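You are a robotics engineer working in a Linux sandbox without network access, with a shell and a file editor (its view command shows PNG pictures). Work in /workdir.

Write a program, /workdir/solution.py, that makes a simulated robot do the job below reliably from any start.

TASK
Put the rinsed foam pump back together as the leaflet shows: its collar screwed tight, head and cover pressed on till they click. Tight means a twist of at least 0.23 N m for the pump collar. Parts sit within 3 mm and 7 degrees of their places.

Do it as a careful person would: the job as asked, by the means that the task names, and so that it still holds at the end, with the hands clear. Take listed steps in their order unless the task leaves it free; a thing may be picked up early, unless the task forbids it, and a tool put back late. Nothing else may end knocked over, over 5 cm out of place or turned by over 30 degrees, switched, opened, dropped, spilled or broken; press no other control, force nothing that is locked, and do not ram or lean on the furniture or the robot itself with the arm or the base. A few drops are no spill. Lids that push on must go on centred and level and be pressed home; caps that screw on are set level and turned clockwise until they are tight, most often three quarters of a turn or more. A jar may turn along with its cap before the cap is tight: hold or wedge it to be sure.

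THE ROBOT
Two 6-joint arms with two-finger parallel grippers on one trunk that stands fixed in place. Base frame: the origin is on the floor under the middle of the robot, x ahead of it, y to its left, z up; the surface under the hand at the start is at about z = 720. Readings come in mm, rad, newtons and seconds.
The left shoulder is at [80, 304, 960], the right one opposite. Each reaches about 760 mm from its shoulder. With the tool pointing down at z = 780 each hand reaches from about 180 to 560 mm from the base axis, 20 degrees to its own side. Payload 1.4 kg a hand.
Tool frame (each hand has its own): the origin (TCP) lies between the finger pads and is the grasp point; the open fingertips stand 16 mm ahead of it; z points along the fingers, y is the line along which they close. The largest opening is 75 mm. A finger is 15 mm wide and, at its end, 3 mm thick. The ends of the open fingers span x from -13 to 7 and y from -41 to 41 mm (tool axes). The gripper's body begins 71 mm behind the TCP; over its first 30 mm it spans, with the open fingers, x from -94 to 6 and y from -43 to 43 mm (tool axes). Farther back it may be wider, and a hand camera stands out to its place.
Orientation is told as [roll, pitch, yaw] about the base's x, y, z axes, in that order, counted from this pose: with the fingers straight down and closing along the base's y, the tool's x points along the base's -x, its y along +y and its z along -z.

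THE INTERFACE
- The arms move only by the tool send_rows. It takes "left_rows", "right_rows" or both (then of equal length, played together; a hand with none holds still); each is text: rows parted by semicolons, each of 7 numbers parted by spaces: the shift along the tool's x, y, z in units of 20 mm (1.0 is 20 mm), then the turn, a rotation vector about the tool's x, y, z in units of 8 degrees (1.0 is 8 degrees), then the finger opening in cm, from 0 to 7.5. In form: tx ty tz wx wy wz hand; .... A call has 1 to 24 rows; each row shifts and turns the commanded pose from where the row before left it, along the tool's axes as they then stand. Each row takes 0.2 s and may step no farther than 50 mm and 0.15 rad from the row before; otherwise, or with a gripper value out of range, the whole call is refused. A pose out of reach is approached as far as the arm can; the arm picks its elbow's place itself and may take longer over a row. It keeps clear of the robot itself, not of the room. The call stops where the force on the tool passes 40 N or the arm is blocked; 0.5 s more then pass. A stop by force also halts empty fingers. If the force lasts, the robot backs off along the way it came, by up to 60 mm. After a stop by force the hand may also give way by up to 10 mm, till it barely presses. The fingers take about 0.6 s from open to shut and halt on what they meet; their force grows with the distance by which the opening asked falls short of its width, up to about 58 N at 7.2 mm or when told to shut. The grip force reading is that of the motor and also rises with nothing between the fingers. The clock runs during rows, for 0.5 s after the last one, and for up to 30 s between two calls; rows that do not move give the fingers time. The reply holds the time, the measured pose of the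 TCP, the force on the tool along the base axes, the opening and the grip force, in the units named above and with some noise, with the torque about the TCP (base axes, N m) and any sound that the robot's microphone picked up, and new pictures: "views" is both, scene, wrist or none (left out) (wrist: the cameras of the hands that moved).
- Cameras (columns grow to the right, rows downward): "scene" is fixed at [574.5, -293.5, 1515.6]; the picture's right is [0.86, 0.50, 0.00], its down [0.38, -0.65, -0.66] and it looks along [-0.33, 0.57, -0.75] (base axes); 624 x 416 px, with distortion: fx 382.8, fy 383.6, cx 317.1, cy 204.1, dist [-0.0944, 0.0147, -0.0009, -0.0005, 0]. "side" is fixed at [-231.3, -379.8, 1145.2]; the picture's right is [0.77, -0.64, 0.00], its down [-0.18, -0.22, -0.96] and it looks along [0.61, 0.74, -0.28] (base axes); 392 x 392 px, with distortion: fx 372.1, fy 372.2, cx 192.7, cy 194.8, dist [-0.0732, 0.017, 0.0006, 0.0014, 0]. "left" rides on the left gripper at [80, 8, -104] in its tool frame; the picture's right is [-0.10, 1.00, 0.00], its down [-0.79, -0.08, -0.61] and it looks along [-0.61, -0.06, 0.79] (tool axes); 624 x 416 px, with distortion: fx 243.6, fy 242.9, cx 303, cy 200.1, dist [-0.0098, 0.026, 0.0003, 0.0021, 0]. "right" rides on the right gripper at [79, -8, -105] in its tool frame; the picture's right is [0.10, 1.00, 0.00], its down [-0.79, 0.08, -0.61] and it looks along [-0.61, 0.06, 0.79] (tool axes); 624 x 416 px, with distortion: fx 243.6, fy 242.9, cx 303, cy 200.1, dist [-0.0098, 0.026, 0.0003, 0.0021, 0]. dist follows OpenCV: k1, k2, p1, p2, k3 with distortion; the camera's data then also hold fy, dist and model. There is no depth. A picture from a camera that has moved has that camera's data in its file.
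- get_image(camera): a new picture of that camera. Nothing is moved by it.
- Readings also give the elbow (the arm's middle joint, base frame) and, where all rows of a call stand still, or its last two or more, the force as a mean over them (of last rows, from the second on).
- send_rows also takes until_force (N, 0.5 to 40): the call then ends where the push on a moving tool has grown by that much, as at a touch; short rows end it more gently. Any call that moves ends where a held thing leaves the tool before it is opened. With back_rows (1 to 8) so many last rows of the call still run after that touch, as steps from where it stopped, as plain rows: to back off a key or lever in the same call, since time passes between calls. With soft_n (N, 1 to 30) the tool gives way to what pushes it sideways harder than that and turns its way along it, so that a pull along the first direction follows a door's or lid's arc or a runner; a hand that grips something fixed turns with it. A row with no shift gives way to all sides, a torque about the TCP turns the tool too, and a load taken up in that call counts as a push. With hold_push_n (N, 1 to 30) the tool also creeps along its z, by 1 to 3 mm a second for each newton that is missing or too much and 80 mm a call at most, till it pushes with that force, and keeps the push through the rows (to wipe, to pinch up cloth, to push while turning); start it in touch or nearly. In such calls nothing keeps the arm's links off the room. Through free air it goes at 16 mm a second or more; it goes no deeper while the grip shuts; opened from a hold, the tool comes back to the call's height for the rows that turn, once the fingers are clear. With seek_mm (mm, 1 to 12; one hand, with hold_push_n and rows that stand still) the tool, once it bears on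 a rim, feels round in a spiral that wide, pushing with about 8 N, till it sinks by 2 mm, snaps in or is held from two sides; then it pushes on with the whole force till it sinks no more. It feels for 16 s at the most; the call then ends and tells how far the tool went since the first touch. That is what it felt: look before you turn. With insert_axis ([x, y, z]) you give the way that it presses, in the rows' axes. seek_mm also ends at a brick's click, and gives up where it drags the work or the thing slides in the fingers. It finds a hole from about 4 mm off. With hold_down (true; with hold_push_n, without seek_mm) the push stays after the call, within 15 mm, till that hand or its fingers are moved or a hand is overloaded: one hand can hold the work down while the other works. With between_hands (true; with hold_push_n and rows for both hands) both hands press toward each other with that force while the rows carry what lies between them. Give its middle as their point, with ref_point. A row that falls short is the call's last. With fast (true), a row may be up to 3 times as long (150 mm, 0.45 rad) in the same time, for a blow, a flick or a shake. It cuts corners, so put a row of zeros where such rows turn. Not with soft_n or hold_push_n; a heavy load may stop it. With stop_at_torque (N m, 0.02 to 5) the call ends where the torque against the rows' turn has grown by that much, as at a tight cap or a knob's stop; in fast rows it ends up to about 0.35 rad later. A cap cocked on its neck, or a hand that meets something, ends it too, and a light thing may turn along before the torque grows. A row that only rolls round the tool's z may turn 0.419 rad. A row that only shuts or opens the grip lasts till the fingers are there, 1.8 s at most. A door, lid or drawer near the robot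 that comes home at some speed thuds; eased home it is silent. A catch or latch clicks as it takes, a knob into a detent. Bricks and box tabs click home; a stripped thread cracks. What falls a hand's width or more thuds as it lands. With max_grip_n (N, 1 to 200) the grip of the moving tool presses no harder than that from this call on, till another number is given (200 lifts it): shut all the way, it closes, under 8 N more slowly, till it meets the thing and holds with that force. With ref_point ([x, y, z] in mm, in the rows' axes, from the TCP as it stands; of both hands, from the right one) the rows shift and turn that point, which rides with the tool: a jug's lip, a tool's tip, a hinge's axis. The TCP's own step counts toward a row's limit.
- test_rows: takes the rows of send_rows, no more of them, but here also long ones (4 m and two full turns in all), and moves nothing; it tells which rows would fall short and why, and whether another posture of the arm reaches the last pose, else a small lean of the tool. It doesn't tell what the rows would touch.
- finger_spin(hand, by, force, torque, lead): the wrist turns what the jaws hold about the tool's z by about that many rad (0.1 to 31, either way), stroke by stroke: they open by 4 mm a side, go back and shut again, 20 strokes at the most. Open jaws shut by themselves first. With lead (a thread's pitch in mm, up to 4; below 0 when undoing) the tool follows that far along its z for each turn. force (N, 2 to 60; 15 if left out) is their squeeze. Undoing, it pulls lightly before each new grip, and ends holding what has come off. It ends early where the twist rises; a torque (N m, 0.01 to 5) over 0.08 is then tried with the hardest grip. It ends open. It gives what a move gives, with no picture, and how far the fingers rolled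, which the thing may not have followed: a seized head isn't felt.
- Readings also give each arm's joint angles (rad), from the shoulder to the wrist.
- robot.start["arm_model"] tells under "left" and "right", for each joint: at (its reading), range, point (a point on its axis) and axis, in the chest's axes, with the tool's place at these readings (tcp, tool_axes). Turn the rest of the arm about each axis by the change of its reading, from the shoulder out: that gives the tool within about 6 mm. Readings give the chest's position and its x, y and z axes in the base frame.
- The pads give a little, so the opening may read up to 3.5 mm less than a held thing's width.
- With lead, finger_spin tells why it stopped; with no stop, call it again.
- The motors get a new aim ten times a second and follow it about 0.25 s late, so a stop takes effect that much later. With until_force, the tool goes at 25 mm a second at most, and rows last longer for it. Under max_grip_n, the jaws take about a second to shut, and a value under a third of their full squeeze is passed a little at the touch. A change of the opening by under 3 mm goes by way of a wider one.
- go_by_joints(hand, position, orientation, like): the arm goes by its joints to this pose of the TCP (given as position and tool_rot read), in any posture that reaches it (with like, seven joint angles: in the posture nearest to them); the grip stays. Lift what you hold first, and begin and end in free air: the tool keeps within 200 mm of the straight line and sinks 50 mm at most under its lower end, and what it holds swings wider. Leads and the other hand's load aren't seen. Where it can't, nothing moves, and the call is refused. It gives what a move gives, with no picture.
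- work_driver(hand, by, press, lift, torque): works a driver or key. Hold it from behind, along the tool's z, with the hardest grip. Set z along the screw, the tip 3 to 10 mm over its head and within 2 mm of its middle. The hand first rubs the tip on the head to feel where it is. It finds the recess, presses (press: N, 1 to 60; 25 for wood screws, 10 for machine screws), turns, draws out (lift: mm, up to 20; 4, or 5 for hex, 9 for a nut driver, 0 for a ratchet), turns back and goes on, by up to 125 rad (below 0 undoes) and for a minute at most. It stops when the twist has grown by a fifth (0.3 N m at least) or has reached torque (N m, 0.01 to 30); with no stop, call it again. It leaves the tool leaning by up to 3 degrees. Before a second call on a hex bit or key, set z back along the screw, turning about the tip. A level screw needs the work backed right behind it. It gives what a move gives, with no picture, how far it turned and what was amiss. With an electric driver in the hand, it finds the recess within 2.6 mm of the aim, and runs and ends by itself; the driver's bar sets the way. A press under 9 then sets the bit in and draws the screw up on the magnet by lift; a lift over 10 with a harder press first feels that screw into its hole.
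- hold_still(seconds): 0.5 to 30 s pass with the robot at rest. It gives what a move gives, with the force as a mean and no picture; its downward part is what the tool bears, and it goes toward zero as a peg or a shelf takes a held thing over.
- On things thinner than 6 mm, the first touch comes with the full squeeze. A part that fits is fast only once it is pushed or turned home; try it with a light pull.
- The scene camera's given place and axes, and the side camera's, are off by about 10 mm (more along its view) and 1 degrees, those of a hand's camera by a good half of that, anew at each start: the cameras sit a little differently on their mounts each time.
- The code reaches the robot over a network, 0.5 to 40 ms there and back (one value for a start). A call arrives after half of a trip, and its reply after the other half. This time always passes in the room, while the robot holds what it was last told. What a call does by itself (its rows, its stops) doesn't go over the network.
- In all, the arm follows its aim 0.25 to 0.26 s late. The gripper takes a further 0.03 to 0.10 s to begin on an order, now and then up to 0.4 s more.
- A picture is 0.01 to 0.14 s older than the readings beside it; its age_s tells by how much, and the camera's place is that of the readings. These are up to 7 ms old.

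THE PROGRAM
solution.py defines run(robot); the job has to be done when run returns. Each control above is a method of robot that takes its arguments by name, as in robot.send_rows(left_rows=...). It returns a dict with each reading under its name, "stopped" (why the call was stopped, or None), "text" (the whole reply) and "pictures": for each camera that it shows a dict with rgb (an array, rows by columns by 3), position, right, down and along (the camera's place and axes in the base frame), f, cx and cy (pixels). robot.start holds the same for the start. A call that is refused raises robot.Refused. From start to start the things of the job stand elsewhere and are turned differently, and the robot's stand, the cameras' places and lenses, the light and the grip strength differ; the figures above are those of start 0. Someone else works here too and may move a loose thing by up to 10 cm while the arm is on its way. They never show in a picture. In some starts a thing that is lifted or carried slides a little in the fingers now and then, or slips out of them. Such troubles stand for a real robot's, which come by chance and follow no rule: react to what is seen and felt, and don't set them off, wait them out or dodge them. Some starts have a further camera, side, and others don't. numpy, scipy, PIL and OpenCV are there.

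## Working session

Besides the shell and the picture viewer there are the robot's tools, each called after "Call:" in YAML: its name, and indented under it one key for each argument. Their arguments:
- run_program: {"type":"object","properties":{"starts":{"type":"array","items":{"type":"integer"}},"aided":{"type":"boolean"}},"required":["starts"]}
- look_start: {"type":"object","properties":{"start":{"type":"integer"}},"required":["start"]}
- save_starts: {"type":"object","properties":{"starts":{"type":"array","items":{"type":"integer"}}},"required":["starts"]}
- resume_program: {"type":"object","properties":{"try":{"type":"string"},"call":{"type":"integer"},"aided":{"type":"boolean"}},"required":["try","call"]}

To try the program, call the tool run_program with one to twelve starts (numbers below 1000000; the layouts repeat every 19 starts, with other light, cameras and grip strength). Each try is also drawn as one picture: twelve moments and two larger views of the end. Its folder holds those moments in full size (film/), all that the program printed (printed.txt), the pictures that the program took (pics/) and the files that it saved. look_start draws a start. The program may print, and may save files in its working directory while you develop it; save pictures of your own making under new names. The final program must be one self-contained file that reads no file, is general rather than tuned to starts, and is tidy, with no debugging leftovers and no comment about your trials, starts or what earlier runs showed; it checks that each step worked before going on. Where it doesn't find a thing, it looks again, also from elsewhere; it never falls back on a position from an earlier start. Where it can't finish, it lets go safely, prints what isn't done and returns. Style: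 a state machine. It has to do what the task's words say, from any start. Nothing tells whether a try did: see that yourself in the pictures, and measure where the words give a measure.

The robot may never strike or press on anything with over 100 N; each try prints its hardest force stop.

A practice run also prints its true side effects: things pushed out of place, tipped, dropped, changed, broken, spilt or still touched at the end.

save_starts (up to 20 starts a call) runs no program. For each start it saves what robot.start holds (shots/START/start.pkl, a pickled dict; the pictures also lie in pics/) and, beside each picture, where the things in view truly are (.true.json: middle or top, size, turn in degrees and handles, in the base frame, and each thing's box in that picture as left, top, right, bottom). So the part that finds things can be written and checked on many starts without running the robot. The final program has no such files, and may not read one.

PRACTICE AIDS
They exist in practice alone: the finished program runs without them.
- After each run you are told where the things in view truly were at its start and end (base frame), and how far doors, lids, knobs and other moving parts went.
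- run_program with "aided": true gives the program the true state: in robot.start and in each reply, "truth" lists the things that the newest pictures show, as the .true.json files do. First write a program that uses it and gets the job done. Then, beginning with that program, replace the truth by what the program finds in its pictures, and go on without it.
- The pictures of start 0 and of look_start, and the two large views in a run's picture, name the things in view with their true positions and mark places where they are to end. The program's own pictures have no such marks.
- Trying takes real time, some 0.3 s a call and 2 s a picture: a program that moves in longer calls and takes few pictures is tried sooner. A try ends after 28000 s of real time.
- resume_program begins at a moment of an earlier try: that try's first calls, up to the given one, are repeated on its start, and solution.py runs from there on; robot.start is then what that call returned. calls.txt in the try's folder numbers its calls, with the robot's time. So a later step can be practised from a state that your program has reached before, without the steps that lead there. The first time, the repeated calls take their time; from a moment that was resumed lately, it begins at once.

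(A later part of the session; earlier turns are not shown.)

```bash
cd /workdir/dev/src; sed -n 1,400p 7_job.py
```

```text
# ---------------------------------------------------------------- the job

# Survey poses: x, y, z, heading, lean and roll.
SURVEY = {
    "right": [(280, 20, 940, 0.2, 0, 0), (330, 30, 950, 0.9, 0.15, 0.3), (380, 130, 990, 1.1, 0.8, 0),
              (350, -50, 940, 1.9, 0, 0), (420, -50, 940, 0.4, 0.2, 0), (300, -120, 950, 0.7, 0.3, -0.3),
              (260, -100, 940, 0.1, -0.2, 0)],
    "left": [(290, 340, 950, 0, 0, 0), (400, 330, 930, 0.3, 0.1, 0), (420, 200, 930, -0.3, 0.15, 0),
             (330, 200, 930, 0.9, 0, 0), (240, 300, 930, -0.1, -0.25, 0.3), (350, 200, 930, -1.7, 0, 0),
             (400, 130, 980, -0.5, 0.6, 0), (340, 40, 950, -0.9, 0.2, -0.3), (260, 120, 930, -0.2, -0.2, 0)]}


@dataclass
class Gate:
    """A height of a part's foot at which it can catch on a rim.

    It would with what lies tip mm over its foot, unless that is centred to within so many mm. The
    part is measured against the rim while its foot is still lead mm higher.
    """
    level: float
    within: float = 0.45
    tip: float = 0.0
    lead: float = 5.0


@dataclass
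class Joint:
    """How a part goes onto the pump. Heights are those of its foot over the table."""
    receiver: Kind
    hover: float
    gates: tuple
    snaps: bool = False


JOINTS = {BARREL: Joint(BOTTLE, 140, (Gate(36, 0.8, tip=82),)),
          SPRING: Joint(BARREL, 146, (Gate(126, 2.0),)),
          PIN: Joint(BARREL, 146, (Gate(98, 0.8, lead=33),)),
          PISTON: Joint(BARREL, 146, (Gate(126),)),
          COLLAR: Joint(PISTON, 172, (Gate(127.2, tip=20.5, lead=24),)),
          MESH: Joint(PISTON, 166, (Gate(147.7),)),
          HEAD: Joint(MESH, 176, (Gate(158),), snaps=True),
          COVER: Joint(COLLAR, 184, (Gate(166.4, 1.5), Gate(130)), snaps=True)}
ON_THREAD, THREAD = 112.0, 9.5
TIGHT, PRESS = 0.45, 13.0
MOST_SETBACKS = 40


class Job:
    """The state machine: each state is a method that returns the next one."""

    def __init__(self, robot):
        self.link = Link(robot)
        self.room = Room(np.array(robot.start["chest position"], float))
        self.arms = [Arm(self.link, self.room, name) for name in ("left", "right")]
        self.arms[0].other, self.arms[1].other = self.arms[::-1]
        self.views = [View(robot.start["pictures"][arm.name], arm) for arm in self.arms]
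        self.pump, self.on_bottle, self.last_seen = [], [BOTTLE], {}
        self.surveyed = self.unchecked = self.run_down = self.twisted = self.tight = False
        self.hand, self.goal, self.nozzle, self.hold = self.arms[0], None, None, None
        self.setbacks, self.presses, self.height_error = 0, 0, 0.0

    def run(self):
        state = self.survey
        while state:
            try:
                state = state()
            except Setback as setback:
                print(f"setback: {setback}")
                self.setbacks += 1
                state = self.recover if self.setbacks < MOST_SETBACKS else self.give_up

    @property
    def kind(self):
        """The part whose turn it is."""
        return next((kind for kind in SEAT if kind not in self.pump), None)

    @property
    def carrier(self):
        return next((arm for arm in self.arms if arm.load), None)

    @property
    def spot(self):
        """Where the pump stands, or last stood."""
        return (self.room.parts[BOTTLE].middle if BOTTLE in self.room.parts else self.last_seen[BOTTLE])[:2]

    def level(self, kind):
        """How high a part's foot should be over the table for now."""
        return ON_THREAD if kind is COLLAR and not self.run_down else SEAT[kind]

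    def put_pump(self, xy):
        for kind in self.pump:
            self.room.parts[kind] = standing(kind, xy, self.level(kind))

    def over_pump(self, body):
        return bool(self.pump) and norm(body.middle[:2] - self.spot) < 30 and body.middle[2] > TABLE + 60

    def choose(self):
        """Decides on the next step of the leaflet."""
        if self.carrier and len(self.carrier.load) > 1:
            return self.lower_pump
        if self.pump and BOTTLE not in self.room.parts:
            return self.find_pump
        if self.carrier:
            return self.put_down if self.goal else self.insert
        if self.unchecked:
            return self.check
        if COLLAR in self.pump and not self.tight:
            return self.check_collar if self.run_down else self.screw
        kind = self.kind
        if kind is None:
            return self.finish
        body = self.room.parts.get(kind) or self.hunt(kind)
        if kind is BOTTLE and body.upright and self.stands_well(body):
            return self.start_pump
        if not body.upright or self.hemmed_in(body):
            seen, _ = self.study(body)
            if seen is None:
                self.lose(kind, "is not where it seemed to be")
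            self.room.parts[kind] = seen
        return self.fetch

    # ------------------------------------------------------------ finding things

    def survey(self):
        """Looks over the table, calibrates the arms by what they saw, and maps the room."""
        views = self.views[:2]
        for arm in self.arms:
            arm.grip(0)
        for arm in self.arms[::-1]:
            arm.other.park()
            for *place, heading, lean, roll in SURVEY[arm.name]:
                arm.travel(np.array(place) + 8 * self.setbacks * UP, facing(heading + 0.1 * self.setbacks, lean, roll))
                views += self.link.look(arm)
        bearings = agreeing([bearing(view, body) for view in views for body in coloured_parts(view)], 45)
        if len({kind for _, kind, _, _ in bearings} | {PIN}) < 3 or all(b[1] is not PIN for b in bearings):
            raise Setback("too few parts were seen")
        room = self.room
        room.parts = {kind: as_laid_out(kind, xy) for kind, xy in adjust(self.arms, bearings).items()}
        for view in views:
            view.place(np.zeros(3))
        room.blocks.update(holder=find_holder(views, room.parts[PIN]), leaflet=find_leaflet(views), wall=find_wall(views),
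                           housings=find_housings(views, min(body.middle[1] for body in room.parts.values())))
        for kind in (BOTTLE, BARREL, COLLAR, PISTON, MESH, HEAD, COVER, SPRING):
            if kind not in room.parts and (body := search(views, room, kind, WORK_AREA)):
                room.parts[kind] = body
        self.views, self.surveyed = views, True
        return self.choose

    def look_at(self, target, kinds, earlier=(), rises=(0.7, 1.0), distances=(190, 240)):
        """A picture of a place where some parts may be, from another side than the earlier ones."""
        if kinds == (BOTTLE,):
            rises, distances = (0.95, 1.2), (300, 350)
        options = []
        for arm in (arm for arm in self.arms if not arm.load):
            merits, tcps, rots, sights = viewpoints(arm, target, rises, distances, kinds)
            for view in earlier:
                if view.shows(target) and norm(target - view.eye) < distances[-1] + 90:
                    merits = merits - 3 * np.maximum(sights @ unit(target - view.eye) - 0.5, 0)
            if len(merits):
                best = merits.argmax()
                options.append((merits[best] - 0.3 * (arm is not self.hand), arm, tcps[best], rots[best]))
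        if not options:
            return []
        _, arm, tcp, rot = max(options, key=lambda option: option[0])
        self.make_way(arm)
        arm.grip(75)
        arm.travel(tcp, rot)
        return self.link.look(arm)

    def make_way(self, arm):
        self.hand = arm
        arm.other.park()

    def study(self, body):
        """Looks at a part closely from two sides and finds it anew in those pictures."""
        views = []
        for _ in range(2):
            views += self.look_at(np.r_[body.middle[:2], max(body.middle[2], TABLE + 12)], (body.kind,), views)
        seen = search(views, self.room, body.kind, around(body.middle, 40 + body.kind.height / 2))
        trace("study", views, body, seen)
        return seen, views

    def hunt(self, kind):
        """Looks for a part where it is likeliest and has been looked for least, till it is found."""
        (x0, y0), (x1, y1) = WORK_AREA
        places = grid(np.arange(x0 + 10, x1, 20), np.arange(y0 + 10, y1, 20), [TABLE + 14])
        places = places[self.room.distance(places, ("table",)) > 3]
        near = self.last_seen.get(kind)
        hope = np.ones(len(places)) if near is None else 0.03 + np.exp(-(norm(places[:, :2] - near[:2]) / 110) ** 2)
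        views, counted = [], self.views if near is None else []
        for _ in range(16):
            for view in counted:
                seen = view.shows(places) & (norm(places - view.eye) < 380) & self.room.in_sight(view.eye, places)
                hope[seen] *= 0.3
            target = places[((cdist(places, places) < 50) @ hope * hope).argmax()]
            counted = self.look_at(target, (kind,), views)
            views += counted
            hope[norm(places - target) < 30] *= 0.5
            body = search(views, self.room, kind, around(target, 170)) if counted else None
            trace("hunt", views, kind, target, body)
            if body:
                body, counted = self.study(body)
                views += counted
                if body:
                    self.room.parts[kind] = body
                    return body
        self.setbacks += MOST_SETBACKS // 4
        self.unchecked = kind is not BOTTLE
        raise Setback(f"the {kind.name} is nowhere to be seen")

    def lose(self, kind, why):
        self.last_seen[kind], self.nozzle = self.room.parts.pop(kind).middle, None
        raise Setback(f"the {kind.name} {why}")

    def find_pump(self):
        """Looks for the pump. If it has fallen over, only what the collar holds is still on it."""
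        for kind in self.pump:
            self.room.parts.pop(kind, None)
        bottle = self.hunt(BOTTLE)
        if bottle.upright:
            self.put_pump(bottle.middle)
            return self.choose
        self.on_bottle, self.pump, self.unchecked = self.pump if self.run_down else [BOTTLE], [], False
        return self.set_aside if self.carrier else self.choose

    def outside(self):
        """The parts of the pump that can be seen from outside."""
        hidden = [SPRING, PIN] + [BARREL] * (COLLAR in self.pump) + [PISTON, MESH] * (HEAD in self.pump)
        return [self.room.parts[kind] for kind in self.pump if kind not in hidden]

    def sight_pump(self, view):
        """Finds the pump anew in a picture of the hand that is over it."""
        pump = self.outside()
        (moved,), (merit,) = likeliest([sightings(view, pump, pump, 18)], [(1,)], [(8, 8, 2)])
        trace("seen", view, pump[-1].moved(moved), pump[-1], merit)
        if merit < 0.6:
            self.lose(BOTTLE, "is not where it was")
        self.put_pump(self.spot + moved[:2])

    def compare(self, arm, extra, spread, reach):
        """The pump's outside and one more body, measured by both cameras, at the places that this arm reckons with.

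        The pump may be reach mm off, and the other body by about spread (in x, y, z and rad). Unless
        the arm holds that body, it is taken to sit on the pump.
        """
        views = own, side = self.link.look(arm, arm.other)
        side.place(arm.other.offset)
        side.mask()
        pump, tied = [body for body in self.outside() if body.kind is not extra.kind], not arm.load
        sighted = [sightings(view, group, pump + [extra], reach + 5) for view in views for group in (pump, [extra])]
        (moved, slid, off), merits = likeliest(
            sighted, [(1, 0, 0), (tied, 1, 0), (1, 0, -1), (tied, 1, -1)],
            [(reach / 2, reach / 2, 3), np.maximum(spread[:3], 1.5), [reach / 2] * 3])
        trace("merits", merits, moved, slid, off)
        if merits[0] + merits[2] < 0.5:
            self.lose(BOTTLE, "is not where it was")
        lift = moved[2] * UP
        for view, shift in ((own, -lift), (side, side.shift + off - lift)):
            view.place(shift)
            view.mask()
        bodies = [replace(body, middle=body.middle + moved - lift) for body in pump]
        bodies += [replace(extra, middle=extra.middle + tied * moved + slid - lift)]
        bodies = fit(views, bodies, [(1, 1, 0.5, 0.003)] * len(pump) + [spread], views, (3, 2, 1.5, 1.5))
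        bodies = {body.kind: body.moved(-own.shift) for body in bodies}
        trace("compare", own, side, bodies)
        arm.other.offset = side.shift - own.shift
        self.put_pump(np.mean([bodies[body.kind].middle[:2] for body in pump], 0))
        self.height_error = own.shift[2]
        return bodies

    def inspect(self, kind):
        """A part of the pump as it is seen to sit, and how far that is over its seat."""
        mouth = np.r_[self.spot, TABLE + SEAT[kind] + kind.height / 2]
        if not self.hand.faces(mouth):
            self.look_at(mouth, SEAT)
        arm = self.hand
        if not arm.other.faces(mouth) or arm.other.gap < 70:
            tcp, rot = arm.pose()
            _, watch = plan_watch(arm, mouth, np.zeros(1), tcp[None, None], rot[None])
            arm.other.grip(75)
            arm.other.travel(*watch)
        seen = self.compare(arm, standing(kind, self.spot, self.level(kind)), (1, 1, 3, 0.03), 12)[kind]
        seen.middle = seen.middle + self.height_error * UP
        trace("check", seen)
        return seen, seen.at(0)[2] - TABLE - SEAT[kind]

    def peer(self, kind):
        """The spring or the pin as it is seen to sit in the barrel from above, or None."""
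        views = self.look_at(np.r_[self.spot, TABLE + 126], SEAT, rises=(1.45,), distances=(160, 190))
        if not views:
            raise Setback("there is no way to look into the barrel")
        self.sight_pump(views[0])
        body = standing(kind, self.spot, SEAT[kind])
        off = find_in_bore(views[0], refine(views, replace(self.room.parts[BARREL], floor=TABLE + 118)), kind)
        trace("peer", views[0], body, off)
        return None if off is None else replace(body, middle=body.middle + off)

    # ------------------------------------------------------------ fetching a part

    def hemmed_in(self, body):
        """Whether something taller stands right beside a part on the table."""
        return self.room.distance(body.at(body.kind.height + 25), (*SEAT, "table")) < 20

    def stands_well(self, bottle):
        xy = bottle.middle[:2]
        return (spot_merit(self.room, BOTTLE, xy[None])[0] > min(next(free_spots(self.room, BOTTLE, 1))[0] - 0.8, 0.5)
                and len(stroke_range(self.arms[0], xy)) > 35)

    def start_pump(self):
        self.pump = list(self.on_bottle)
        self.put_pump(self.spot)
        return self.choose

    def fetch(self):
        """Picks the next part in a grip that leads to its seat or, failing that, to a better place."""
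        kind = self.kind
        body, merit, grip, seat, rise = self.room.parts[kind], -np.inf, None, None, 60
        if kind is not BOTTLE:
            seat, rise = standing(kind, self.spot, SEAT[kind]), JOINTS[kind].hover - SEAT[kind]
            merit, grip, _ = best_grip(self.arms, body, [kind.pinch], [(0, seat)], rise, self.nozzle)
        self.goal = None
        if merit < 1.5:
            pinches = kind.pinches[kind is BOTTLE and self.run_down:]
            _, other, self.goal = best_grip(self.arms, body, pinches, waysides(self.arms, body, seat, rise), 60, self.nozzle)
            grip = other or grip
        if grip is None:
            self.lose(kind, "cannot be gripped where it seems to be")
        trace("grip", grip, self.goal)
        self.pick(grip)
        return self.choose

    def sight_part(self, grip, reach):
        """The part that a hand is about to take, found anew unless it is hidden from that hand."""
        (view,), body = self.link.look(grip.arm), grip.body
        if not self.room.in_sight(view.eye, body.at(grip.pinch), SEAT):
            return body
        seen = refine([view], best_shift([view], body, grid(span(reach, 1), span(reach, 1), [0])))
        trace("pick", view, seen, body)
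        if seen.score < 0.3:
            self.lose(body.kind, "is not where it was")
        self.room.parts[body.kind] = seen
        if body.kind is HEAD and seen.upright and self.nozzle is None:
            self.nozzle = find_nozzle(view, seen)
            trace("nozzle", self.nozzle)
            if abs(self.nozzle @ grip.rot[:, 1]) > 0.5:
                raise Setback("the head's nozzle would be between the fingers")
        return seen

    def pick(self, grip):
        arm, kind, planned = grip.arm, grip.body.kind, grip.body.middle
        self.make_way(arm)
        arm.grip(grip.opening)
        stages = [(14, 16), (0, 7)]
        backs = np.array([APPROACH, APPROACH + 35])
        free = arm.clearance(arm.solve(grip.tcp - backs[:, None] * grip.rot[:, 2], np.array([grip.rot] * 2)), without=(kind,))
        far = free[0] < 10 and free[1] > free[0] + 3
        arm.travel(grip.tcp - backs[int(far)] * grip.rot[:, 2], grip.rot)
        for back, reach in [(APPROACH + 15, 16)] * int(far) + stages:
            seen = self.sight_part(grip, reach)
            if norm(seen.middle - planned) > 14:
                raise Setback(f"the {kind.name} has moved")
            grip = grip.on(seen)
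            tcp = grip.tcp - back * grip.rot[:, 2]
            if not arm.line(tcp, grip.rot, step=8, until_force=12):
                arm.barred.append(arm.solve(grip.tcp, grip.rot))
                raise Setback(f"a finger met something at the {kind.name}")
            arm.settle(tcp, grip.rot, 0.7)
        out = np.zeros(3) if self.over_pump(seen) else way_out(self.room, seen)
        arm.grip(0, kind.squeeze)
        trace("gap", arm.gap, grip.width)
        if not (max(grip.width - 4.5, 1) < arm.gap < grip.width + (10 if kind is HEAD else 5)):
            arm.grip(grip.opening)
            self.lose(kind, "is not between the fingers")
        arm.take([self.room.parts.pop(kind)])
        arm.load, self.nozzle = [centred(arm.load[0], grip.pinch)], None
        if out.any():
            arm.line(arm.pose()[0] + out, grip.rot, step=6)
        self.lift(arm, 50)

    def lift(self, arm, least=0):
        """Raises what a hand holds off the table or out of the pump."""
        (tcp, rot), body = arm.pose(), arm.held()[0]
        wanted = JOINTS[body.kind].hover if body.kind in JOINTS and self.over_pump(body) else 45
        rise = max(least, TABLE + wanted - body.balls()[:, 2].min())
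        if rise > 3:
            arm.line(tcp + rise * UP, rot, step=12)

    @staticmethod
    def lower(arm, tcp, rot, push, beyond):
        """Goes straight down to tcp and up to beyond mm farther, till it pushes with push newtons.

        The push is judged both by the force reading and by how far the soft arm falls short. Gives
        how far over tcp it ended.
        """
        rest, short = arm.read("ft_force")[2], 0.0
        while (over := (arm.pose()[0] - tcp)[2]) > 0.7 - beyond and arm.read("ft_force")[2] - rest + 1.2 * short < 2 * push:
            goal = max(over - np.clip(over - 7, 3, 9), -beyond)
            arm.line(tcp + goal * UP, rot, step=5)
            short = max(short + (arm.pose()[0] - tcp)[2] - goal - 0.3, 0)
            trace("steer", np.r_[0, 0, tcp[2] - arm.pose()[0][2]] + [short, 0, 0], 0, arm.read("ft_force")[2] - rest)
```

```bash
cd /workdir/dev/src; sed -n 400,800p 7_job.py; cat ../devrun.py
```

```text
            trace("steer", np.r_[0, 0, tcp[2] - arm.pose()[0][2]] + [short, 0, 0], 0, arm.read("ft_force")[2] - rest)
        if short > 2:
            arm.nudge(short * UP)
        return over

    @staticmethod
    def release(arm, back=45):
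        """Opens the fingers and draws them clear."""
        arm.load = []
        arm.grip(arm.gap + (7 if arm.gap < 14 else 14))
        tcp, rot = arm.pose()
        ways = np.array([unit(UP - rot[:, 2]), UP])
        away = ways[np.minimum(arm.clearance(arm.solve(tcp + back * ways, np.array([rot, rot])), without=SEAT), 8).argmax()]
        arm.line(tcp + 14 * away, rot, step=5)
        arm.line(tcp + back * away, rot)

    def set_aside(self):
        """Chooses a place on the table for the held part."""
        arm = self.carrier
        kind = arm.load[0].kind
        goals = [body for _, xy in free_spots(self.room, kind, 3) for body in (*other_ways(kind, xy), standing(kind, xy))
                 if kind.stands or not body.upright]
        self.goal = max(goals, key=lambda goal: placings(arm, arm.load[0], arm.gap, goal, 60)[0].max() + 3 * goal.upright)
        return self.put_down

    def put_down(self):
        """Sets the held part on the table."""
        arm, goal = self.carrier, self.goal
        merits, tcps, rots = placings(arm, arm.load[0], arm.gap, goal, 60)
        if merits.max() == -np.inf:
            self.setbacks += 1
            return self.set_aside if self.setbacks < MOST_SETBACKS else self.give_up
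        tcp, rot = tcps[merits.argmax()], rots[merits.argmax()]
        self.make_way(arm)
        arm.travel(tcp + 50 * UP, rot)
        arm.line(tcp + 16 * UP, rot, step=10)
        self.lower(arm, tcp, rot, 3, 14)
        self.room.parts[goal.kind] = replace(goal, middle=np.r_[arm.held()[0].middle[:2], goal.middle[2]])
        self.release(arm)
        view, = self.link.look(arm)
        seen = refine([view], best_shift([view], self.room.parts[goal.kind], grid(span(8, 1), span(8, 1), [0])))
        trace("seen", view, seen, goal)
        if seen.score < 0.3:
            self.lose(goal.kind, "did not stay as it was put")
        self.room.parts[goal.kind] = seen
        return self.start_pump if goal.kind is BOTTLE and goal.upright else self.choose

    # ------------------------------------------------------------ putting it together

    def aim(self, arm, reach):
        """Measures the held part against the pump. Gives the point of the table under the receiving
        mouth, and the tool axes that hold the part upright."""
        kind = arm.load[0].kind
        bodies = self.compare(arm, arm.held()[0], (2.5, 2.5, 2.5, 0.04), reach)
        held, receiver = bodies[kind], bodies[JOINTS[kind].receiver]
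        trace("aim", held, receiver, bodies)
        if held.score < 0.25:
            raise Setback(f"the {kind.name} is not seen in the fingers")
        arm.take([held])
        top = receiver.kind.height
        return receiver.at(top) - (SEAT[receiver.kind] + top) * UP, swing_onto(held.axis, UP) @ arm.pose()[1]

    @staticmethod
    def carry(arm, origin, rot, level):
        """Brings the held part's foot to level over origin."""
        tcp = origin + level * UP - rot @ arm.load[0].at(0)
        if not arm.line(tcp, rot, step=8, until_force=12):
            raise Setback(f"the {arm.load[0].kind.name} met something")
        arm.settle(tcp, rot, 1.5)

    @staticmethod
    def steer(arm, origin, gate, floor):
        """Edges the held part down to floor, passing the gate only when centred. False where it catches."""
        tries = stalls = 0
        while stalls < 4:
            miss = origin + (gate.level + gate.tip) * UP - arm.held()[0].at(gate.tip)
            if miss[2] > gate.level - floor:
                return True
            sink = 1.8
            if miss[2] < -0.2 and norm(miss[:2]) > gate.within and tries < 8:
                sink, tries = np.clip(-miss[2] - 1.2, -0.5, sink), tries + (miss[2] > -2.5)
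            before = arm.pose()[0][2]
            arm.nudge(np.r_[0.8 * miss[:2], -sink])
            stalls = stalls + 1 if sink > 1.5 and before - arm.pose()[0][2] < 0.7 else max(stalls - 1, 0)
            trace("steer", miss, sink, arm.read("ft_force")[2])
            if arm.read("ft_force")[2] > 9:
                break
        return False

    def seat(self, arm, origin, rot, foot):
        """Takes the held part from its last gate down to foot. False where it jams well above that."""
        kind = arm.load[0].kind
        if foot > self.level(kind) + 3:
            self.carry(arm, origin, rot, foot + 4)
            self.steer(arm, origin, Gate(foot + 1), foot + 1)
            return True
        tcp, snaps = origin + self.level(kind) * UP - rot @ arm.load[0].at(0), JOINTS[kind].snaps
        self.link.snaps = self.presses = 0
        return self.lower(arm, tcp, rot, *((PRESS, 16) if snaps else (5, 2))) < (13 if snaps else 7)

    def insert(self):
        """Centres the held part on the pump and lowers it in."""
        arm = self.hand = self.carrier
        kind, joint, seat = self.kind, JOINTS[self.kind], self.level(self.kind)
        mouth = np.r_[self.spot, TABLE + SEAT[joint.receiver] + joint.receiver.height]
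        (last, rot), watch = plan_insertion(arm, standing(kind, self.spot, seat), joint.hover - seat, mouth)
        foot = (last + rot @ arm.load[0].at(0))[2] - TABLE
        if not self.over_pump(arm.held()[0]):
            arm.other.park()
        arm.travel(last + (joint.hover - foot) * UP, rot)
        arm.other.grip(75)
        arm.other.travel(*watch)
        origin, rot = self.aim(arm, 13)
        if angle_between(arm.held()[0].axis, UP) > 0.08 or kind is BARREL:
            self.carry(arm, origin, rot, joint.hover - 8)
            origin, rot = self.aim(arm, 6)
        for gate in joint.gates:
            for attempt in range(8):
                self.carry(arm, origin, rot, gate.level + gate.lead)
                origin, rot = self.aim(arm, 4)
                if gate.lead > 8:
                    self.carry(arm, origin, rot, max(gate.level, foot) + 6)
                probe = 0.7 * about(2, 2.4 * attempt)[:, 0] * (attempt > 1)
                if (self.steer(arm, origin + probe, gate, max(gate.level - 2.5, foot))
                        and (gate is not joint.gates[-1] or self.seat(arm, origin, rot, foot))):
                    break
                trace("caught")
            else:
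                raise Setback(f"the {kind.name} does not go in")
        self.room.parts[kind], self.unchecked = standing(kind, self.spot, seat), True
        arm.error[11] += 0.7 * self.height_error
        self.release(arm)
        return self.check

    def check(self):
        """Sees whether the part just let go sits as it should."""
        kind, joint = self.kind, JOINTS[self.kind]
        self.room.parts[kind] = placed = standing(kind, self.spot, self.level(kind))
        if kind in (SPRING, PIN):
            seen, high = self.peer(kind), 0.0
            askew = seen and norm(seen.middle - placed.middle) > 4.5
        else:
            seen, high = self.inspect(kind)
            seen = seen if seen.score > 0.25 else None
            askew = seen and angle_between(seen.axis, UP) > 0.09
        if seen and joint.snaps and (high > 2 or not self.link.snaps) and self.presses < 3:
            return self.press
        self.unchecked = False
        if not seen:
            self.lose(kind, "is not on the pump")
        if askew or high > 2 + self.level(kind) - SEAT[kind]:
            sunk = kind.radius_at(0, 5) < joint.receiver.width_at(joint.receiver.height) / 2
            self.room.parts[kind] = replace(seen, floor=TABLE + sunk * (SEAT[joint.receiver] + joint.receiver.height))
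            raise Setback(f"the {kind.name} is not seated")
        self.pump.append(kind)
        self.put_pump(self.spot)
        for arm in self.arms:
            arm.barred = []
        return self.choose

    def press(self):
        """Pushes the head or the cover home with the shut fingertips."""
        arm, kind = self.arms[0], self.kind
        self.presses += 1
        self.make_way(arm)
        rot = facing(np.median(stroke_range(arm, self.spot)))
        top = TABLE + SEAT[kind] + kind.height + FINGERTIP
        arm.grip(75)
        arm.travel(np.r_[self.spot, top + 25], rot)
        self.sight_pump(*self.link.look(arm))
        arm.grip(0, 20)
        arm.line(np.r_[self.spot, top + 16], rot, step=5)
        self.lower(arm, np.r_[self.spot, top], rot, PRESS + 2 * self.presses, 18)
        arm.line(np.r_[self.spot, top + 25], rot, step=10)
        arm.grip(75)
        return self.check

    # ------------------------------------------------------------ the collar

    def grip_collar(self, arm, yaw, squeeze, lean=0.0):
        tcp, rot = collar_poses(self.spot, yaw, 0, lean)
        arm.grip(72)
        arm.travel(tcp - 40 * rot[:, 2], rot)
        self.sight_pump(*self.link.look(arm))
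        tcp, rot = collar_poses(self.spot, yaw, 0, lean)
        if not arm.line(tcp, rot, step=8, until_force=12):
            raise Setback("a finger met the pump")
        arm.settle(tcp, rot)
        self.pinch_round(arm, COLLAR, squeeze)

    @staticmethod
    def pinch_round(arm, kind, squeeze):
        arm.grip(0, squeeze)
        trace("gap", arm.gap, 2 * kind.radius)
        if abs(arm.gap - 2 * kind.radius) > 4:
            raise Setback(f"the {kind.name} is not between the fingers")

    def spin(self, angle, push):
        """Turns the collar, clockwise for an angle over 0, stroke by stroke with the pump pressed on the table."""
        arm = self.arms[0]
        self.make_way(arm)
        left = abs(angle)
        while left > 0:
            yaws = stroke_range(arm, self.spot)[::int(np.sign(angle))][:6 + int(left / 0.07)]
            if len(yaws) < 6:
                raise Setback("there is no room to turn the collar")
            self.grip_collar(arm, yaws[0], COLLAR.squeeze)
            for part in np.array_split(yaws[2::2], max(1, len(yaws) // 14)):
                tcp = arm.pose()[0]
                tcps = np.linspace(tcp, np.r_[self.spot, tcp[2]], len(part) + 1)[1:]
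                arm.play(*forward(arm.base, arm.solve(tcps, facing(part)))[:2], hold_push_n=push)
                trace("spun", arm.pose()[0] - np.r_[self.spot, TABLE], arm.read("ft_force"), arm.read("ft_torque")[2])
            self.put_pump(arm.pose()[0])
            self.release(arm, 40)
            left -= abs(yaws[0] - yaws[-1])

    def screw(self):
        """Runs the collar down its thread while the bottle stands on the table."""
        self.spin(THREAD + 1.5, 8)
        self.run_down = True
        self.put_pump(self.spot)
        return self.check_collar

    def check_collar(self):
        """Sees whether the collar has come all the way down, before and after it is twisted tight."""
        if self.inspect(COLLAR)[1] > 1.3:
            return self.unscrew
        self.tight = self.twisted
        return self.choose if self.tight else self.lift_pump

    def unscrew(self):
        """Turns a collar that has gone on askew off its thread, to be set on afresh."""
        self.spin(-THREAD, 2)
        self.run_down = self.twisted = False
        self.put_pump(self.spot)
        self.pump.remove(COLLAR)
        raise Setback("the collar went on askew")

    def lift_pump(self):
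        """Lifts the pump by its collar, to where the other hand has room to hold the bottle."""
        arm = self.arms[0]
        self.make_way(arm)
        _, self.hold = _, hold = plan_hold(arm, self.spot)
        if hold is None:
            raise Setback("there is no room to hold the bottle")
        self.grip_collar(arm, hold.first_yaw, 58, hold.lean)
        self.last_seen[BOTTLE] = self.room.parts[BOTTLE].middle
        arm.take([self.room.parts.pop(kind) for kind in self.pump[::-1]])
        hold.down = tcp, rot = arm.pose()
        arm.line(tcp + hold.lift * UP, rot, step=12)
        arm.travel(*collar_poses(hold.xy, hold.yaw, hold.lift, hold.lean))
        return self.hold_bottle

    def hold_bottle(self):
        arm, hold = self.carrier, self.hold
        holder, pump = arm.other, [body for body in arm.held() if body.kind in (COLLAR, BOTTLE)]
        holder.grip(75)
        holder.travel(pump[-1].at(HOLD_HEIGHT) - HOLD_APPROACH * hold.rot[:, 2], hold.rot)
        view, = self.link.look(holder)
        (moved,), (merit,) = likeliest([sightings(view, pump, pump, 18)], [(1,)], [(6, 6, 6)])
        trace("hold", view, pump[-1].moved(moved), pump[-1], merit)
        if merit < 0.3:
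            raise Setback("the bottle is not seen under the hand")
        tcp = pump[-1].at(HOLD_HEIGHT) + moved - 4 * hold.rot[:, 2]
        if not holder.line(tcp, hold.rot, step=8, until_force=12):
            raise Setback("a finger met the bottle")
        holder.settle(tcp, hold.rot)
        self.pinch_round(holder, BOTTLE, 50)
        return self.tighten

    def tighten(self):
        """Twists the collar against the held bottle till both hands feel that it is tight."""
        arm = self.carrier
        holder = arm.other
        for _ in range(8):
            rest, turned = arm.read("ft_torque")[2] - holder.read("ft_torque")[2], 0.0
            while turned < HOLD_TURN and not self.twisted:
                arm.twist(-0.03)
                turned += 0.03
                twist = (arm.read("ft_torque")[2] - holder.read("ft_torque")[2] - rest) / 2
                trace("twist", twist, arm, holder)
                self.twisted = twist > TIGHT
            if self.twisted:
                arm.twist(0.1)
                return self.lower_pump
            arm.grip(62)
            for _ in range(4):
                arm.twist(turned / 4)
            self.pinch_round(arm, COLLAR, 58)
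        raise Setback("the collar does not get tight")

    def lower_pump(self):
        """Lets go of the bottle and stands the pump back on the table."""
        arm = self.hand = self.carrier
        holder, (down, _) = arm.other, self.hold.down
        arm.grip(0, 58)
        holder.grip(75)
        tcp, rot = holder.pose()
        if norm((tcp - arm.held()[-1].middle)[:2]) < HOLD_APPROACH - 10:
            holder.line(tcp - HOLD_APPROACH * rot[:, 2], rot, step=10)
        holder.park()
        rot = swing_onto(arm.held()[-1].axis, UP) @ arm.pose()[1]
        arm.travel(down + 45 * UP, rot)
        arm.line(down + 16 * UP, rot, step=10)
        self.lower(arm, down, rot, 3, 14)
        self.put_pump(arm.held()[0].middle)
        self.release(arm)
        return self.choose

    # ------------------------------------------------------------ the end, and mishaps

    def recover(self):
        """Notes what has been dropped and draws the hands clear of whatever they were at."""
        arm = self.carrier
        if arm and len(arm.load) > 1 and arm.holds():
            return self.lower_pump
        fallen = arm.held()[-1] if arm and not arm.holds() else None
        if fallen:
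            self.last_seen[fallen.kind], arm.load = fallen.middle, []
            self.unchecked = fallen.kind is self.kind and self.over_pump(fallen)
        for arm in self.arms:
            tcp, rot = arm.pose()
            free = arm.clearance(np.array([arm.joints(), arm.solve(tcp - 45 * rot[:, 2], rot)]))
            if arm.load:
                self.lift(arm)
            elif (arm is self.hand and tcp[2] < TABLE + 190 or free[0] < 15) and free[1] > min(free[0], 0):
                arm.grip(arm.gap + 14)
                arm.line(tcp - 45 * rot[:, 2], rot, step=8)
        return self.choose if self.surveyed else self.survey

    def finish(self):
        for arm in self.arms:
            arm.park()
        print("The pump is assembled.")

    def give_up(self):
        """Sets down what is held, if that can be done, and says what is left."""
        try:
            if self.carrier and self.carrier.holds():
                (self.lower_pump if len(self.carrier.load) > 1 else self.set_aside())()
            for arm in self.arms:
                arm.park()
        except Setback as setback:
            print(f"setback: {setback}")
        left = [f"the {kind.name} is not fitted" for kind in SEAT if kind not in self.pump]
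        print("Not done:", "; ".join(left + ["the collar is not tight"] * (not self.tight)) or "the hands are not parked")


def centred(body, height):
    """A part in tool axes once the fingers have closed on it: it lies in their middle plane."""
    pinch = body.at(height) * [1, 0, 1]
    axis = unit(body.axis * [1, 0, 1])
    return Body(body.kind, pinch - axis * (height - body.kind.height / 2), axis)


def find_nozzle(view, head):
    ways = about(2, circle(36))[:, :, 0]
    dark = sum(sample(view.channel(HEAD.tint, 0.7), view.project(head.at(h) + 18 * ways)) for h in (24, 27))
    return ways[np.argmax(dark + np.roll(dark, 1) + np.roll(dark, -1))]


def find_in_bore(view, barrel, kind):
    """How far off the barrel's axis the spring or the pin is seen in its blue bore, or None."""
    places = grid(span(12, 0.5), span(12, 0.5), [0])
    points = barrel.at(SEAT[SPRING] + SPRING.height - SEAT[BARREL]) + places
    keep = (norm(places) < 12) & view.shows(points) & ~view.covered(points, barrel)
    red, _, blue = (sample(plane, view.project(points[keep])) for plane in cv2.split(view.rgb))
    warmth = red / (blue + 0.02)
    found = warmth > (2.6 if kind is PIN else 1.55) * np.median(np.r_[warmth, 0.46])
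    trace("bore", found.sum() / 4, keep.sum() / 4)
    return places[keep][found].mean(0) if found.sum() > 40 else None


def trace(*what):
    pass


def run(robot):
    Job(robot).run()
"""Development wrapper: logs, overlays, truth."""
import os; os.environ['OMP_NUM_THREADS']=os.environ['OPENBLAS_NUM_THREADS']='1'
import re,time,pickle,traceback,resource,cv2,numpy as np; cv2.setNumThreads(1)
import pump; from pump import *
np.set_printoptions(suppress=True,linewidth=200,precision=1)
STD=re.compile(r'^(time_s|left_|right_|chest|stops so far|left joints|right joints|head pan)')
G={'n':0,'pics':0,'T':{},'job':None,'k':0,'args':None}
class Log:
    def __init__(s,robot): s.robot=robot; s.start=robot.start; s.Refused=robot.Refused
    def send_rows(s,**kw):
        r=s.robot.send_rows(**kw); G['n']+=1; G['pics']+=len(r.get('pictures') or {})
        if r.get('pictures') and 'truth' in r: G['T']={t['name'].split()[-1]:t for t in r['truth']}
        for l in r['text'].split('\n'):
            if l.strip() and not STD.match(l) and '.png' not in l and l!='taken': print('   [%d] %s'%(G['n'],l[:200]), *([a.joints().round(2).tolist() for a in G['job'].arms] if 'reach' in l else []))
        return r
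def overlay(view,bodies,half=70,sc=4):
    im=(255*np.clip(view.rgb*0.55,0,1)**0.8).astype(np.uint8)[:,:,::-1].copy()
    b=bodies[-1]; c=view.project(b.middle if len(bodies)==1 or b.kind is not BARREL else (b.middle+bodies[0].at(118))/2); half=int(max(half,1.0*243*b.kind.height/norm(b.middle-view.eye))); half=min(half,150); sc=420/(2*half)
    M=np.array([[sc,0,(half-c[0])*sc],[0,sc,(half-c[1])*sc]]); im=cv2.warpAffine(im,M,(420,420),flags=cv2.INTER_CUBIC)
    for b in bodies:
        p,_,o=view.edges_of(b,bodies); keep=view.shows(p)
        for u,oo in zip(view.project(p[keep]),o[keep]): cv2.circle(im,tuple(np.round((M@np.r_[u,1])*8).astype(int)),5,(0,0,255) if oo.any() else (0,255,0),-1,cv2.LINE_AA,3)
    return im
def save(tag,im):
    name='%03d_%s'%(G['k'],tag); cv2.imwrite('ov/%s.jpg'%name,im); return name
PB=lambda b:(b.kind.name,b.middle,b.axis,b.floor,b.score)
def dump(hand):
    os.makedirs('ov',exist_ok=True); G['k']+=1
    job=G['job']; r=dict(job.link.reply); r['pictures']={k:{**p,'rgb':cv2.imencode('.png',p['rgb'])[1]} for k,p in r['pictures'].items()}
    pickle.dump(dict(reply=r,arms=[(a.error,a.eye,a.eye_axes,[PB(b) for b in a.load]) for a in job.arms],blocks=job.room.blocks,parts=[PB(b) for b in job.room.parts.values()],pump=[k.name for k in job.pump],run_down=job.run_down,offsets=[a.offset for a in job.arms],T=G['T'],hand=hand,args=G['args'],call=G['n']),open('ov/%03d_.pkl'%G['k'],'wb'))
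def tr(name):
    t=G['T'].get(name); return t and np.array(t['centre'])
def tinfo(b):
    t=G['T'].get(b.kind.name); return t and 'T%s %s'%(b.middle-t['centre'],t['tilt']) or ''
def desc(b): return 'None' if b is None else '%s s%.2f tilt%.0f %s'%(b.middle,b.score,np.degrees(angle_between(b.axis,UP)),tinfo(b))
def trace(what,*a):
    job=G['job']
    if what!='steer' and G.get('steer'): print('    steer',' '.join(G.pop('steer')))
    if what in('pick','hold','seen'):
        view,seen,was=a[:3]; n=save(what+'_'+seen.kind.name,overlay(view,[seen])); pickle.dump((PB(seen),PB(was)),open('ov/%03d.was'%G['k'],'wb'))
        print('  %s %s d%s s%.2f tilt%.0f'%(n,view.arm.name[0],seen.middle-was.middle,a[3] if len(a)>3 else seen.score,np.degrees(angle_between(seen.axis,UP))),tinfo(seen))
    elif what=='peer':
        view,body,off=a; print('  %s PEER'%save('peer_'+body.kind.name,overlay(view,[body])),off,tinfo(body))
    elif what=='merits': G['merits']='m'+'/'.join('%.1f'%m for m in a[0])
    elif what=='compare':
        own,side,bodies=a; bs=[b.moved(own.shift) for b in bodies.values()]; G['bodies']=bodies
        G['last']=save('cmp_'+bs[-1].kind.name,np.hstack([overlay(own,bs),overlay(side,bs)]))+' '+G['merits']
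    elif what=='aim':
        held,rec,bodies=a; kind=held.kind; t,b=tr(kind.name),tr(rec.kind.name) if tr(rec.kind.name) is not None else tr('bottle'); o=rec.at(rec.kind.height)-(SEAT[rec.kind]+rec.kind.height)*UP
        print('  %s foot%.1f d%s tilt%.1f lift%.1f'%(G['last'],(held.at(0)-o)[2],(o-held.middle)[:2],np.degrees(angle_between(held.axis,UP)),job.height_error),' '.join('%s%.2f'%(k.name[:3],b.score) for k,b in bodies.items()),
              'T foot%.0f d%s tilt%s'%(t[2]-720-kind.height/2,(b-t)[:2],G['T'][kind.name]['tilt']) if t is not None and b is not None else '')
    elif what=='check':
        body,=a; t=G['T'].get(body.kind.name)
        print('  %s CHECK %.1f tilt%.1f'%(G['last'],body.at(0)[2]-720-SEAT[body.kind],np.degrees(angle_between(body.axis,UP))),' '.join('%s%.2f'%(k.name[:3],b.score) for k,b in G['bodies'].items()),t and 'T %.1f tilt%s'%(t['centre'][2]-720-body.kind.height/2-SEAT[body.kind],t['tilt']) or '')
    elif what=='study': print('  %03d study(%d)'%(G['k'],len(a[0])),desc(a[2]))
    elif what=='hunt': print('  %03d hunt %s at'%(G['k'],a[1].name),a[2][:2],desc(a[3]),'T',tr(a[1].name))
    elif what=='grip': g=a[0]; print('  grip %s pinch%d play%d aside%d lean%.2f m%.1f'%(g.arm.name[0],g.pinch,g.play,g.aside,angle_between(-g.rot[:,2],g.body.axis),g.merit),a[1] and 'goal %s %s'%(a[1].middle,a[1].axis) or '')
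    elif what=='steer': G.setdefault('steer',[]).append('%.1f/%.1f/%.0f'%(norm(a[0][:2]),-a[0][2],a[2]))
    elif what=='twist': G.setdefault('steer',[]).append('%.2f(%.2f,%.2f,%.0f)'%(a[0],a[1].read('ft_torque')[2],a[2].read('ft_torque')[2],np.degrees(a[1].read('tool_rot')[2])))
    else: print(' ',what,*[np.round(x,2) if isinstance(x,(float,np.ndarray)) else x for x in a])
pump.trace=trace
def run(robot,most=10,hook=None):
    import sys; out=sys.stdout; sys.stdout=open('log.txt','w',buffering=1)
    t0=time.time(); job=G['job']=Job(Log(robot))
    for name in 'survey find_pump fetch set_aside put_down insert check check_collar screw unscrew lift_pump hold_bottle tighten lower_pump press recover finish give_up'.split():
        if hasattr(job,name):
            def wrap(f,name=name):
                def g():
                    trace_flush(); print('%s %s call%d real%.0f sim%.0f'%(name.upper(),job.kind and job.kind.name,G['n'],time.time()-t0,job.link.reply['time_s']),flush=True)
                    return f()
                return g
            setattr(job,name,wrap(getattr(job,name)))
    look,compare=job.link.look,job.compare
    def look2(*arms):
        v=look(*arms)
        if job.surveyed: dump(arms[0].name)
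        G['args']=None; return v
    def compare2(arm,extra,*a,**k): G['args']=(PB(extra),a,k); return compare(arm,extra,*a,**k)
    job.link.look,job.compare=look2,compare2
    pump.MOST_SETBACKS=most
    if hook: hook(job)
    try: job.run()
    except Exception: print(traceback.format_exc())
    print('END calls %d pics %d real %.0f cpu %.0f setbacks %d MB %d'%(G['n'],G['pics'],time.time()-t0,time.process_time(),job.setbacks,resource.getrusage(0).ru_maxrss/1000))
    sys.stdout.close(); sys.stdout=out; L=open('log.txt').read().split('\n'); print('\n'.join([l[:90] for l in L if l.startswith(('setback','END','Not done','The pump','Traceback'))][-5:]))
def trace_flush():
    if G.get('steer'): print('    steer',' '.join(G.pop('steer')))
```

```bash
cd /workdir/dev; cat t_spr.py t_cage.py dumps.py ed.py both.sh t_dry.py; nproc; free -g; df -h /workdir | tail -1
```

```text
import os; os.environ['OMP_NUM_THREADS']=os.environ['OPENBLAS_NUM_THREADS']='1'
from t_cage import *; import re
def pairs(pat):
    for lg in sorted(glob.glob('/workdir/runs/%s/log.txt'%pat)):
        run=lg.split('/')[3]
        for m in re.finditer(r'(\d+) study\(2\)',open(lg).read()): yield run,int(m[1])
if __name__=='__main__':
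  for run,k in pairs('036_*'):
    (j1,d1),(job,d)=load(run,k-1),load(run,k); vs=views(j1,d1)+views(job,d); H=job.room.blocks['holder']; m,ax,h=H[4]; o=m-ax@[120,0,81]
    rays=[(v.eye,v.axes[:,2]) for v in vs]; T=np.array(d['T']['spring']['centre']) if 'spring' in d['T'] else None
    near=all(v.shows(o+ax@[157.5,-14,30]) and norm(v.eye-o-ax@[157.5,-14,30])<270 for v in vs)
    if not near: continue
    for v in vs: align(v,H)
    b=search(vs,job.room,SPRING,around(o+ax@[157.5,-14,30],58))
    tr=refine(vs,standing(SPRING,o+ax@[157.5,-14,0],5))
    print(run,k,b and ((b.middle-o)@ax,round(b.axis[2],2),round(b.score,2)),'| at truth',(tr.middle-o)@ax,round(tr.score,2),[v.shift for v in vs])
exec(open('/workdir/dev/dumps.py').read())
def crop(v,c,half,lines=(),pts=()):
    im=(255*np.clip(v.rgb*0.55,0,1)**0.8).astype(np.uint8)[:,:,::-1].copy(); u=v.project(c); half=half*243/norm(c-v.eye); sc=420/(2*half)
    M=np.array([[sc,0,(half-u[0])*sc],[0,sc,(half-u[1])*sc]]); im=cv2.warpAffine(im,M,(420,420),flags=cv2.INTER_CUBIC)
    for p in pts: cv2.circle(im,tuple(np.round((M@np.r_[v.project(p),1])*8).astype(int)),7,(0,0,255),-1,cv2.LINE_AA,3)
    return im
if __name__=='__main__':
    ims=[];L=[]
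    for run,ks in (('036_start52',(1,2,3,4)),('036_start71',(1,2,20,21)),('036_start109',(1,2,3,4))):
        for k in ks:
            job,d=load(run,k); v,=views(job,d); m,ax,h=job.room.blocks['holder'][4]
            pts=[b[0]+b[1]@(b[2]*s) for b in job.room.blocks['holder'][2:4] for s in grid([-1,1],[-1,1],[-0.88,1])]
            ims.append(crop(v,m-25*UP+15*ax[:,0],75,pts=pts)); L.append('%s %d'%(run[4:],k))
    mont(ims,'/tmp/m.png',4,1,L)
import os,sys,glob,pickle; sys.path.insert(0,'/workdir/dev')
import pump; from pump import *; from mont import mont
np.set_printoptions(suppress=True,linewidth=200,precision=1)
K={k.name:k for k in SEAT}
def B(t): return Body(K[t[0]],*t[1:])
class Still:
    class Refused(Exception): pass
    def __init__(s,r): s.start=r
    def send_rows(s,**kw): return s.start
def load(run,k):
    f=glob.glob('/workdir/runs/%s/ov/%03d_*.pkl'%(run,k))[0] if isinstance(k,int) else k
    d=pickle.load(open(f,'rb')); r=d['reply']
    for p in r['pictures'].values(): p['rgb']=cv2.imdecode(p['rgb'],1)
    job=Job.__new__(Job); job.link=Link(Still(r)); job.room=room=Room(np.array(r['chest position'],float)); room.blocks=d['blocks']; room.parts={K[t[0]]:B(t) for t in d['parts']}
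    job.arms=[]
    for name,(e,eye,ax,ld) in zip(('left','right'),d['arms']):
        a=Arm.__new__(Arm); a.link,a.room,a.name=job.link,room,name; a.side=1 if name=='left' else -1; a.base=np.array(r['chest position'])+[60,300*a.side,0]
        a.parked=a.base+[200,20*a.side,40],facing(0.1*a.side); a.offset=d.get("offsets",np.zeros((2,3)))[int(name=="right")]; a.error,a.eye,a.eye_axes,a.load,a.barred,a.opening,a.held_gap=e,eye,ax,[B(t) for t in ld],[],0,0; job.arms.append(a)
    job.arms[0].other,job.arms[1].other=job.arms[::-1]; job.pump=[K[n] for n in d['pump']]; job.run_down=d.get('run_down',False); job.hand=job.arms[d['hand']=='right']
    d['name']=f.split('/')[-1][:-5]; job.height_error=0; job.last_seen={}; job.setbacks=0; job.nozzle=None; job.views=[]
    w=f[:-5]+'.was'
    if os.path.exists(w): d['seen'],d['was']=[B(t) for t in pickle.load(open(w,'rb'))]
    return job,d
def views(job,d):
    vs=[View(job.link.reply['pictures'][a.name],a) for a in (job.hand,job.hand.other) if a.name in job.link.reply['pictures']]
    for v,s in zip(vs,d.get('shifts',())): v.place(s); v.mask()
    return vs
def upright_crop(v,body,lo,hi,half=36,sc=7):
    ex=unit(np.cross(body.axis,v.eye-body.middle)); xs=np.arange(-half,half,1/sc); hs=np.arange(hi,lo,-1/sc)
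    u=v.project(body.at(0)+hs[:,None,None]*body.axis+xs[None,:,None]*ex).astype(np.float32)
    im=cv2.remap(v.rgb,u,None,cv2.INTER_CUBIC); im=(255*np.clip(im*0.6,0,1)**0.8).astype(np.uint8)[:,:,::-1].copy()
    for h in range(int(lo),int(hi)):
        if h%5==0: r=int((hi-h)*sc); cv2.line(im,(0,r),(10,r),(0,0,255)); h%10 or cv2.putText(im,str(h),(12,r+4),0,0.4,(0,0,255))
    for x in range(-half+half%5,half,5): c=int((x+half)*sc); cv2.line(im,(c,0),(c,12 if x%10==0 else 6),(0,0,255))
    return im
def sub(p,*pairs):
    p='/workdir/dev/src/'+p; s=open(p).read()
    for a,b in pairs:
        assert s.count(a)==1,(a,s.count(a)); s=s.replace(a,b)
    open(p,'w').write(s)
def between(p,a,b,new):
    p='/workdir/dev/src/'+p; s=open(p).read(); assert s.count(a)==1,(a,s.count(a)); i=s.index(a); j=s.index(b,i); open(p,'w').write(s[:i]+new+s[j:])
#!/bin/sh
cd /workdir/dev; sh build.sh; export OMP_NUM_THREADS=1 OPENBLAS_NUM_THREADS=1
python3 $1 0 1 2 3 4 5 6 7 8 9 > /tmp/a.txt 2>&1 &  python3 $1 10 11 12 13 14 15 16 17 18 > /tmp/b.txt 2>&1; wait; cat /tmp/a.txt /tmp/b.txt
"""Dry run of the whole state machine on a kinematic stand-in, vision stubbed."""
import os; os.environ['OMP_NUM_THREADS']=os.environ['OPENBLAS_NUM_THREADS']='1'
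from t_top import *; import pump,io,contextlib,traceback
def dry(s,change=None):
    job=setup(s); rb=job.link.robot; job.surveyed=True; o=[]; t0=time.time(); pump.MOST_SETBACKS=4
    if change: change(job)
    class V: pass
    job.link.look=lambda *arms:[V() for a in arms]
    pump.best_shift=lambda v,b,s,**k:replace(b,score=1); pump.refine=lambda v,b:b
    pump.sightings=lambda *a:None; pump.likeliest=lambda *a:(np.zeros((1,3)),[1.0])
    pump.search=lambda v,room,kind,region:room.parts.get(kind)
    def nozzle(v,b): return np.array([np.cos(s),np.sin(s),0])
    pump.find_nozzle=nozzle; pump.find_in_bore=lambda *a:np.zeros(3)
    class V:
        eye=np.array([300,200,2000.])
        def shows(s,p): return False
    def compare(arm,extra,spread,reach): return {**{b.kind:replace(b,score=1) for b in job.outside()},extra.kind:replace(extra,score=1)}
    job.compare=compare
    def trace(what,*a):
        if what=='grip':
            g=a[0]; rb.w={g.arm.name:g.width}
            if a[1] or g.merit<1.3 or g.arm.side<0: o.append('%s:%s p%d o%d a%d l%.1f m%.1f%s'%(g.body.kind.name[:3],g.arm.name[0],g.pinch,g.play,g.aside,angle_between(-g.rot[:,2],g.body.axis),g.merit,' SHIFT' if a[1] else ''))
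        if what=='twist': rb.r['left_ft_torque']=np.add(rb.r['left_ft_torque'],[0,0,0.1])
        if what=='check': job.link.snaps=1
    pump.trace=trace
    pr=job.pinch_round
    def pinch_round(arm,kind,sq): rb.w[arm.name]=2*kind.radius; pr(arm,kind,sq)
    job.pinch_round=pinch_round
    rel=job.release
    def release(arm,*a): rel(arm,*a); rb.w={}
    job.release=release; job.survey=job.choose
    out=io.StringIO()
    with contextlib.redirect_stdout(out):
        try: job.run()
        except Exception: print(traceback.format_exc())
    return '%s %s | %s calls %d t%.0f'%(s,' | '.join(o),out.getvalue().replace("setback: the head's nozzle would be between the fingers\n",'N ').replace('The pump is assembled.','OK').replace('\nsetback','; ').strip()[:900],rb.n,time.time()-t0)
if __name__=='__main__':
    for s in map(int,sys.argv[1:]): print(dry(s),flush=True)
2
               total        used        free      shared  buff/cache   available
Mem:               3           0           3           0           0           3
Swap:              0           0           0
/dev/vda        252G  3.8G   78G   5% /
```

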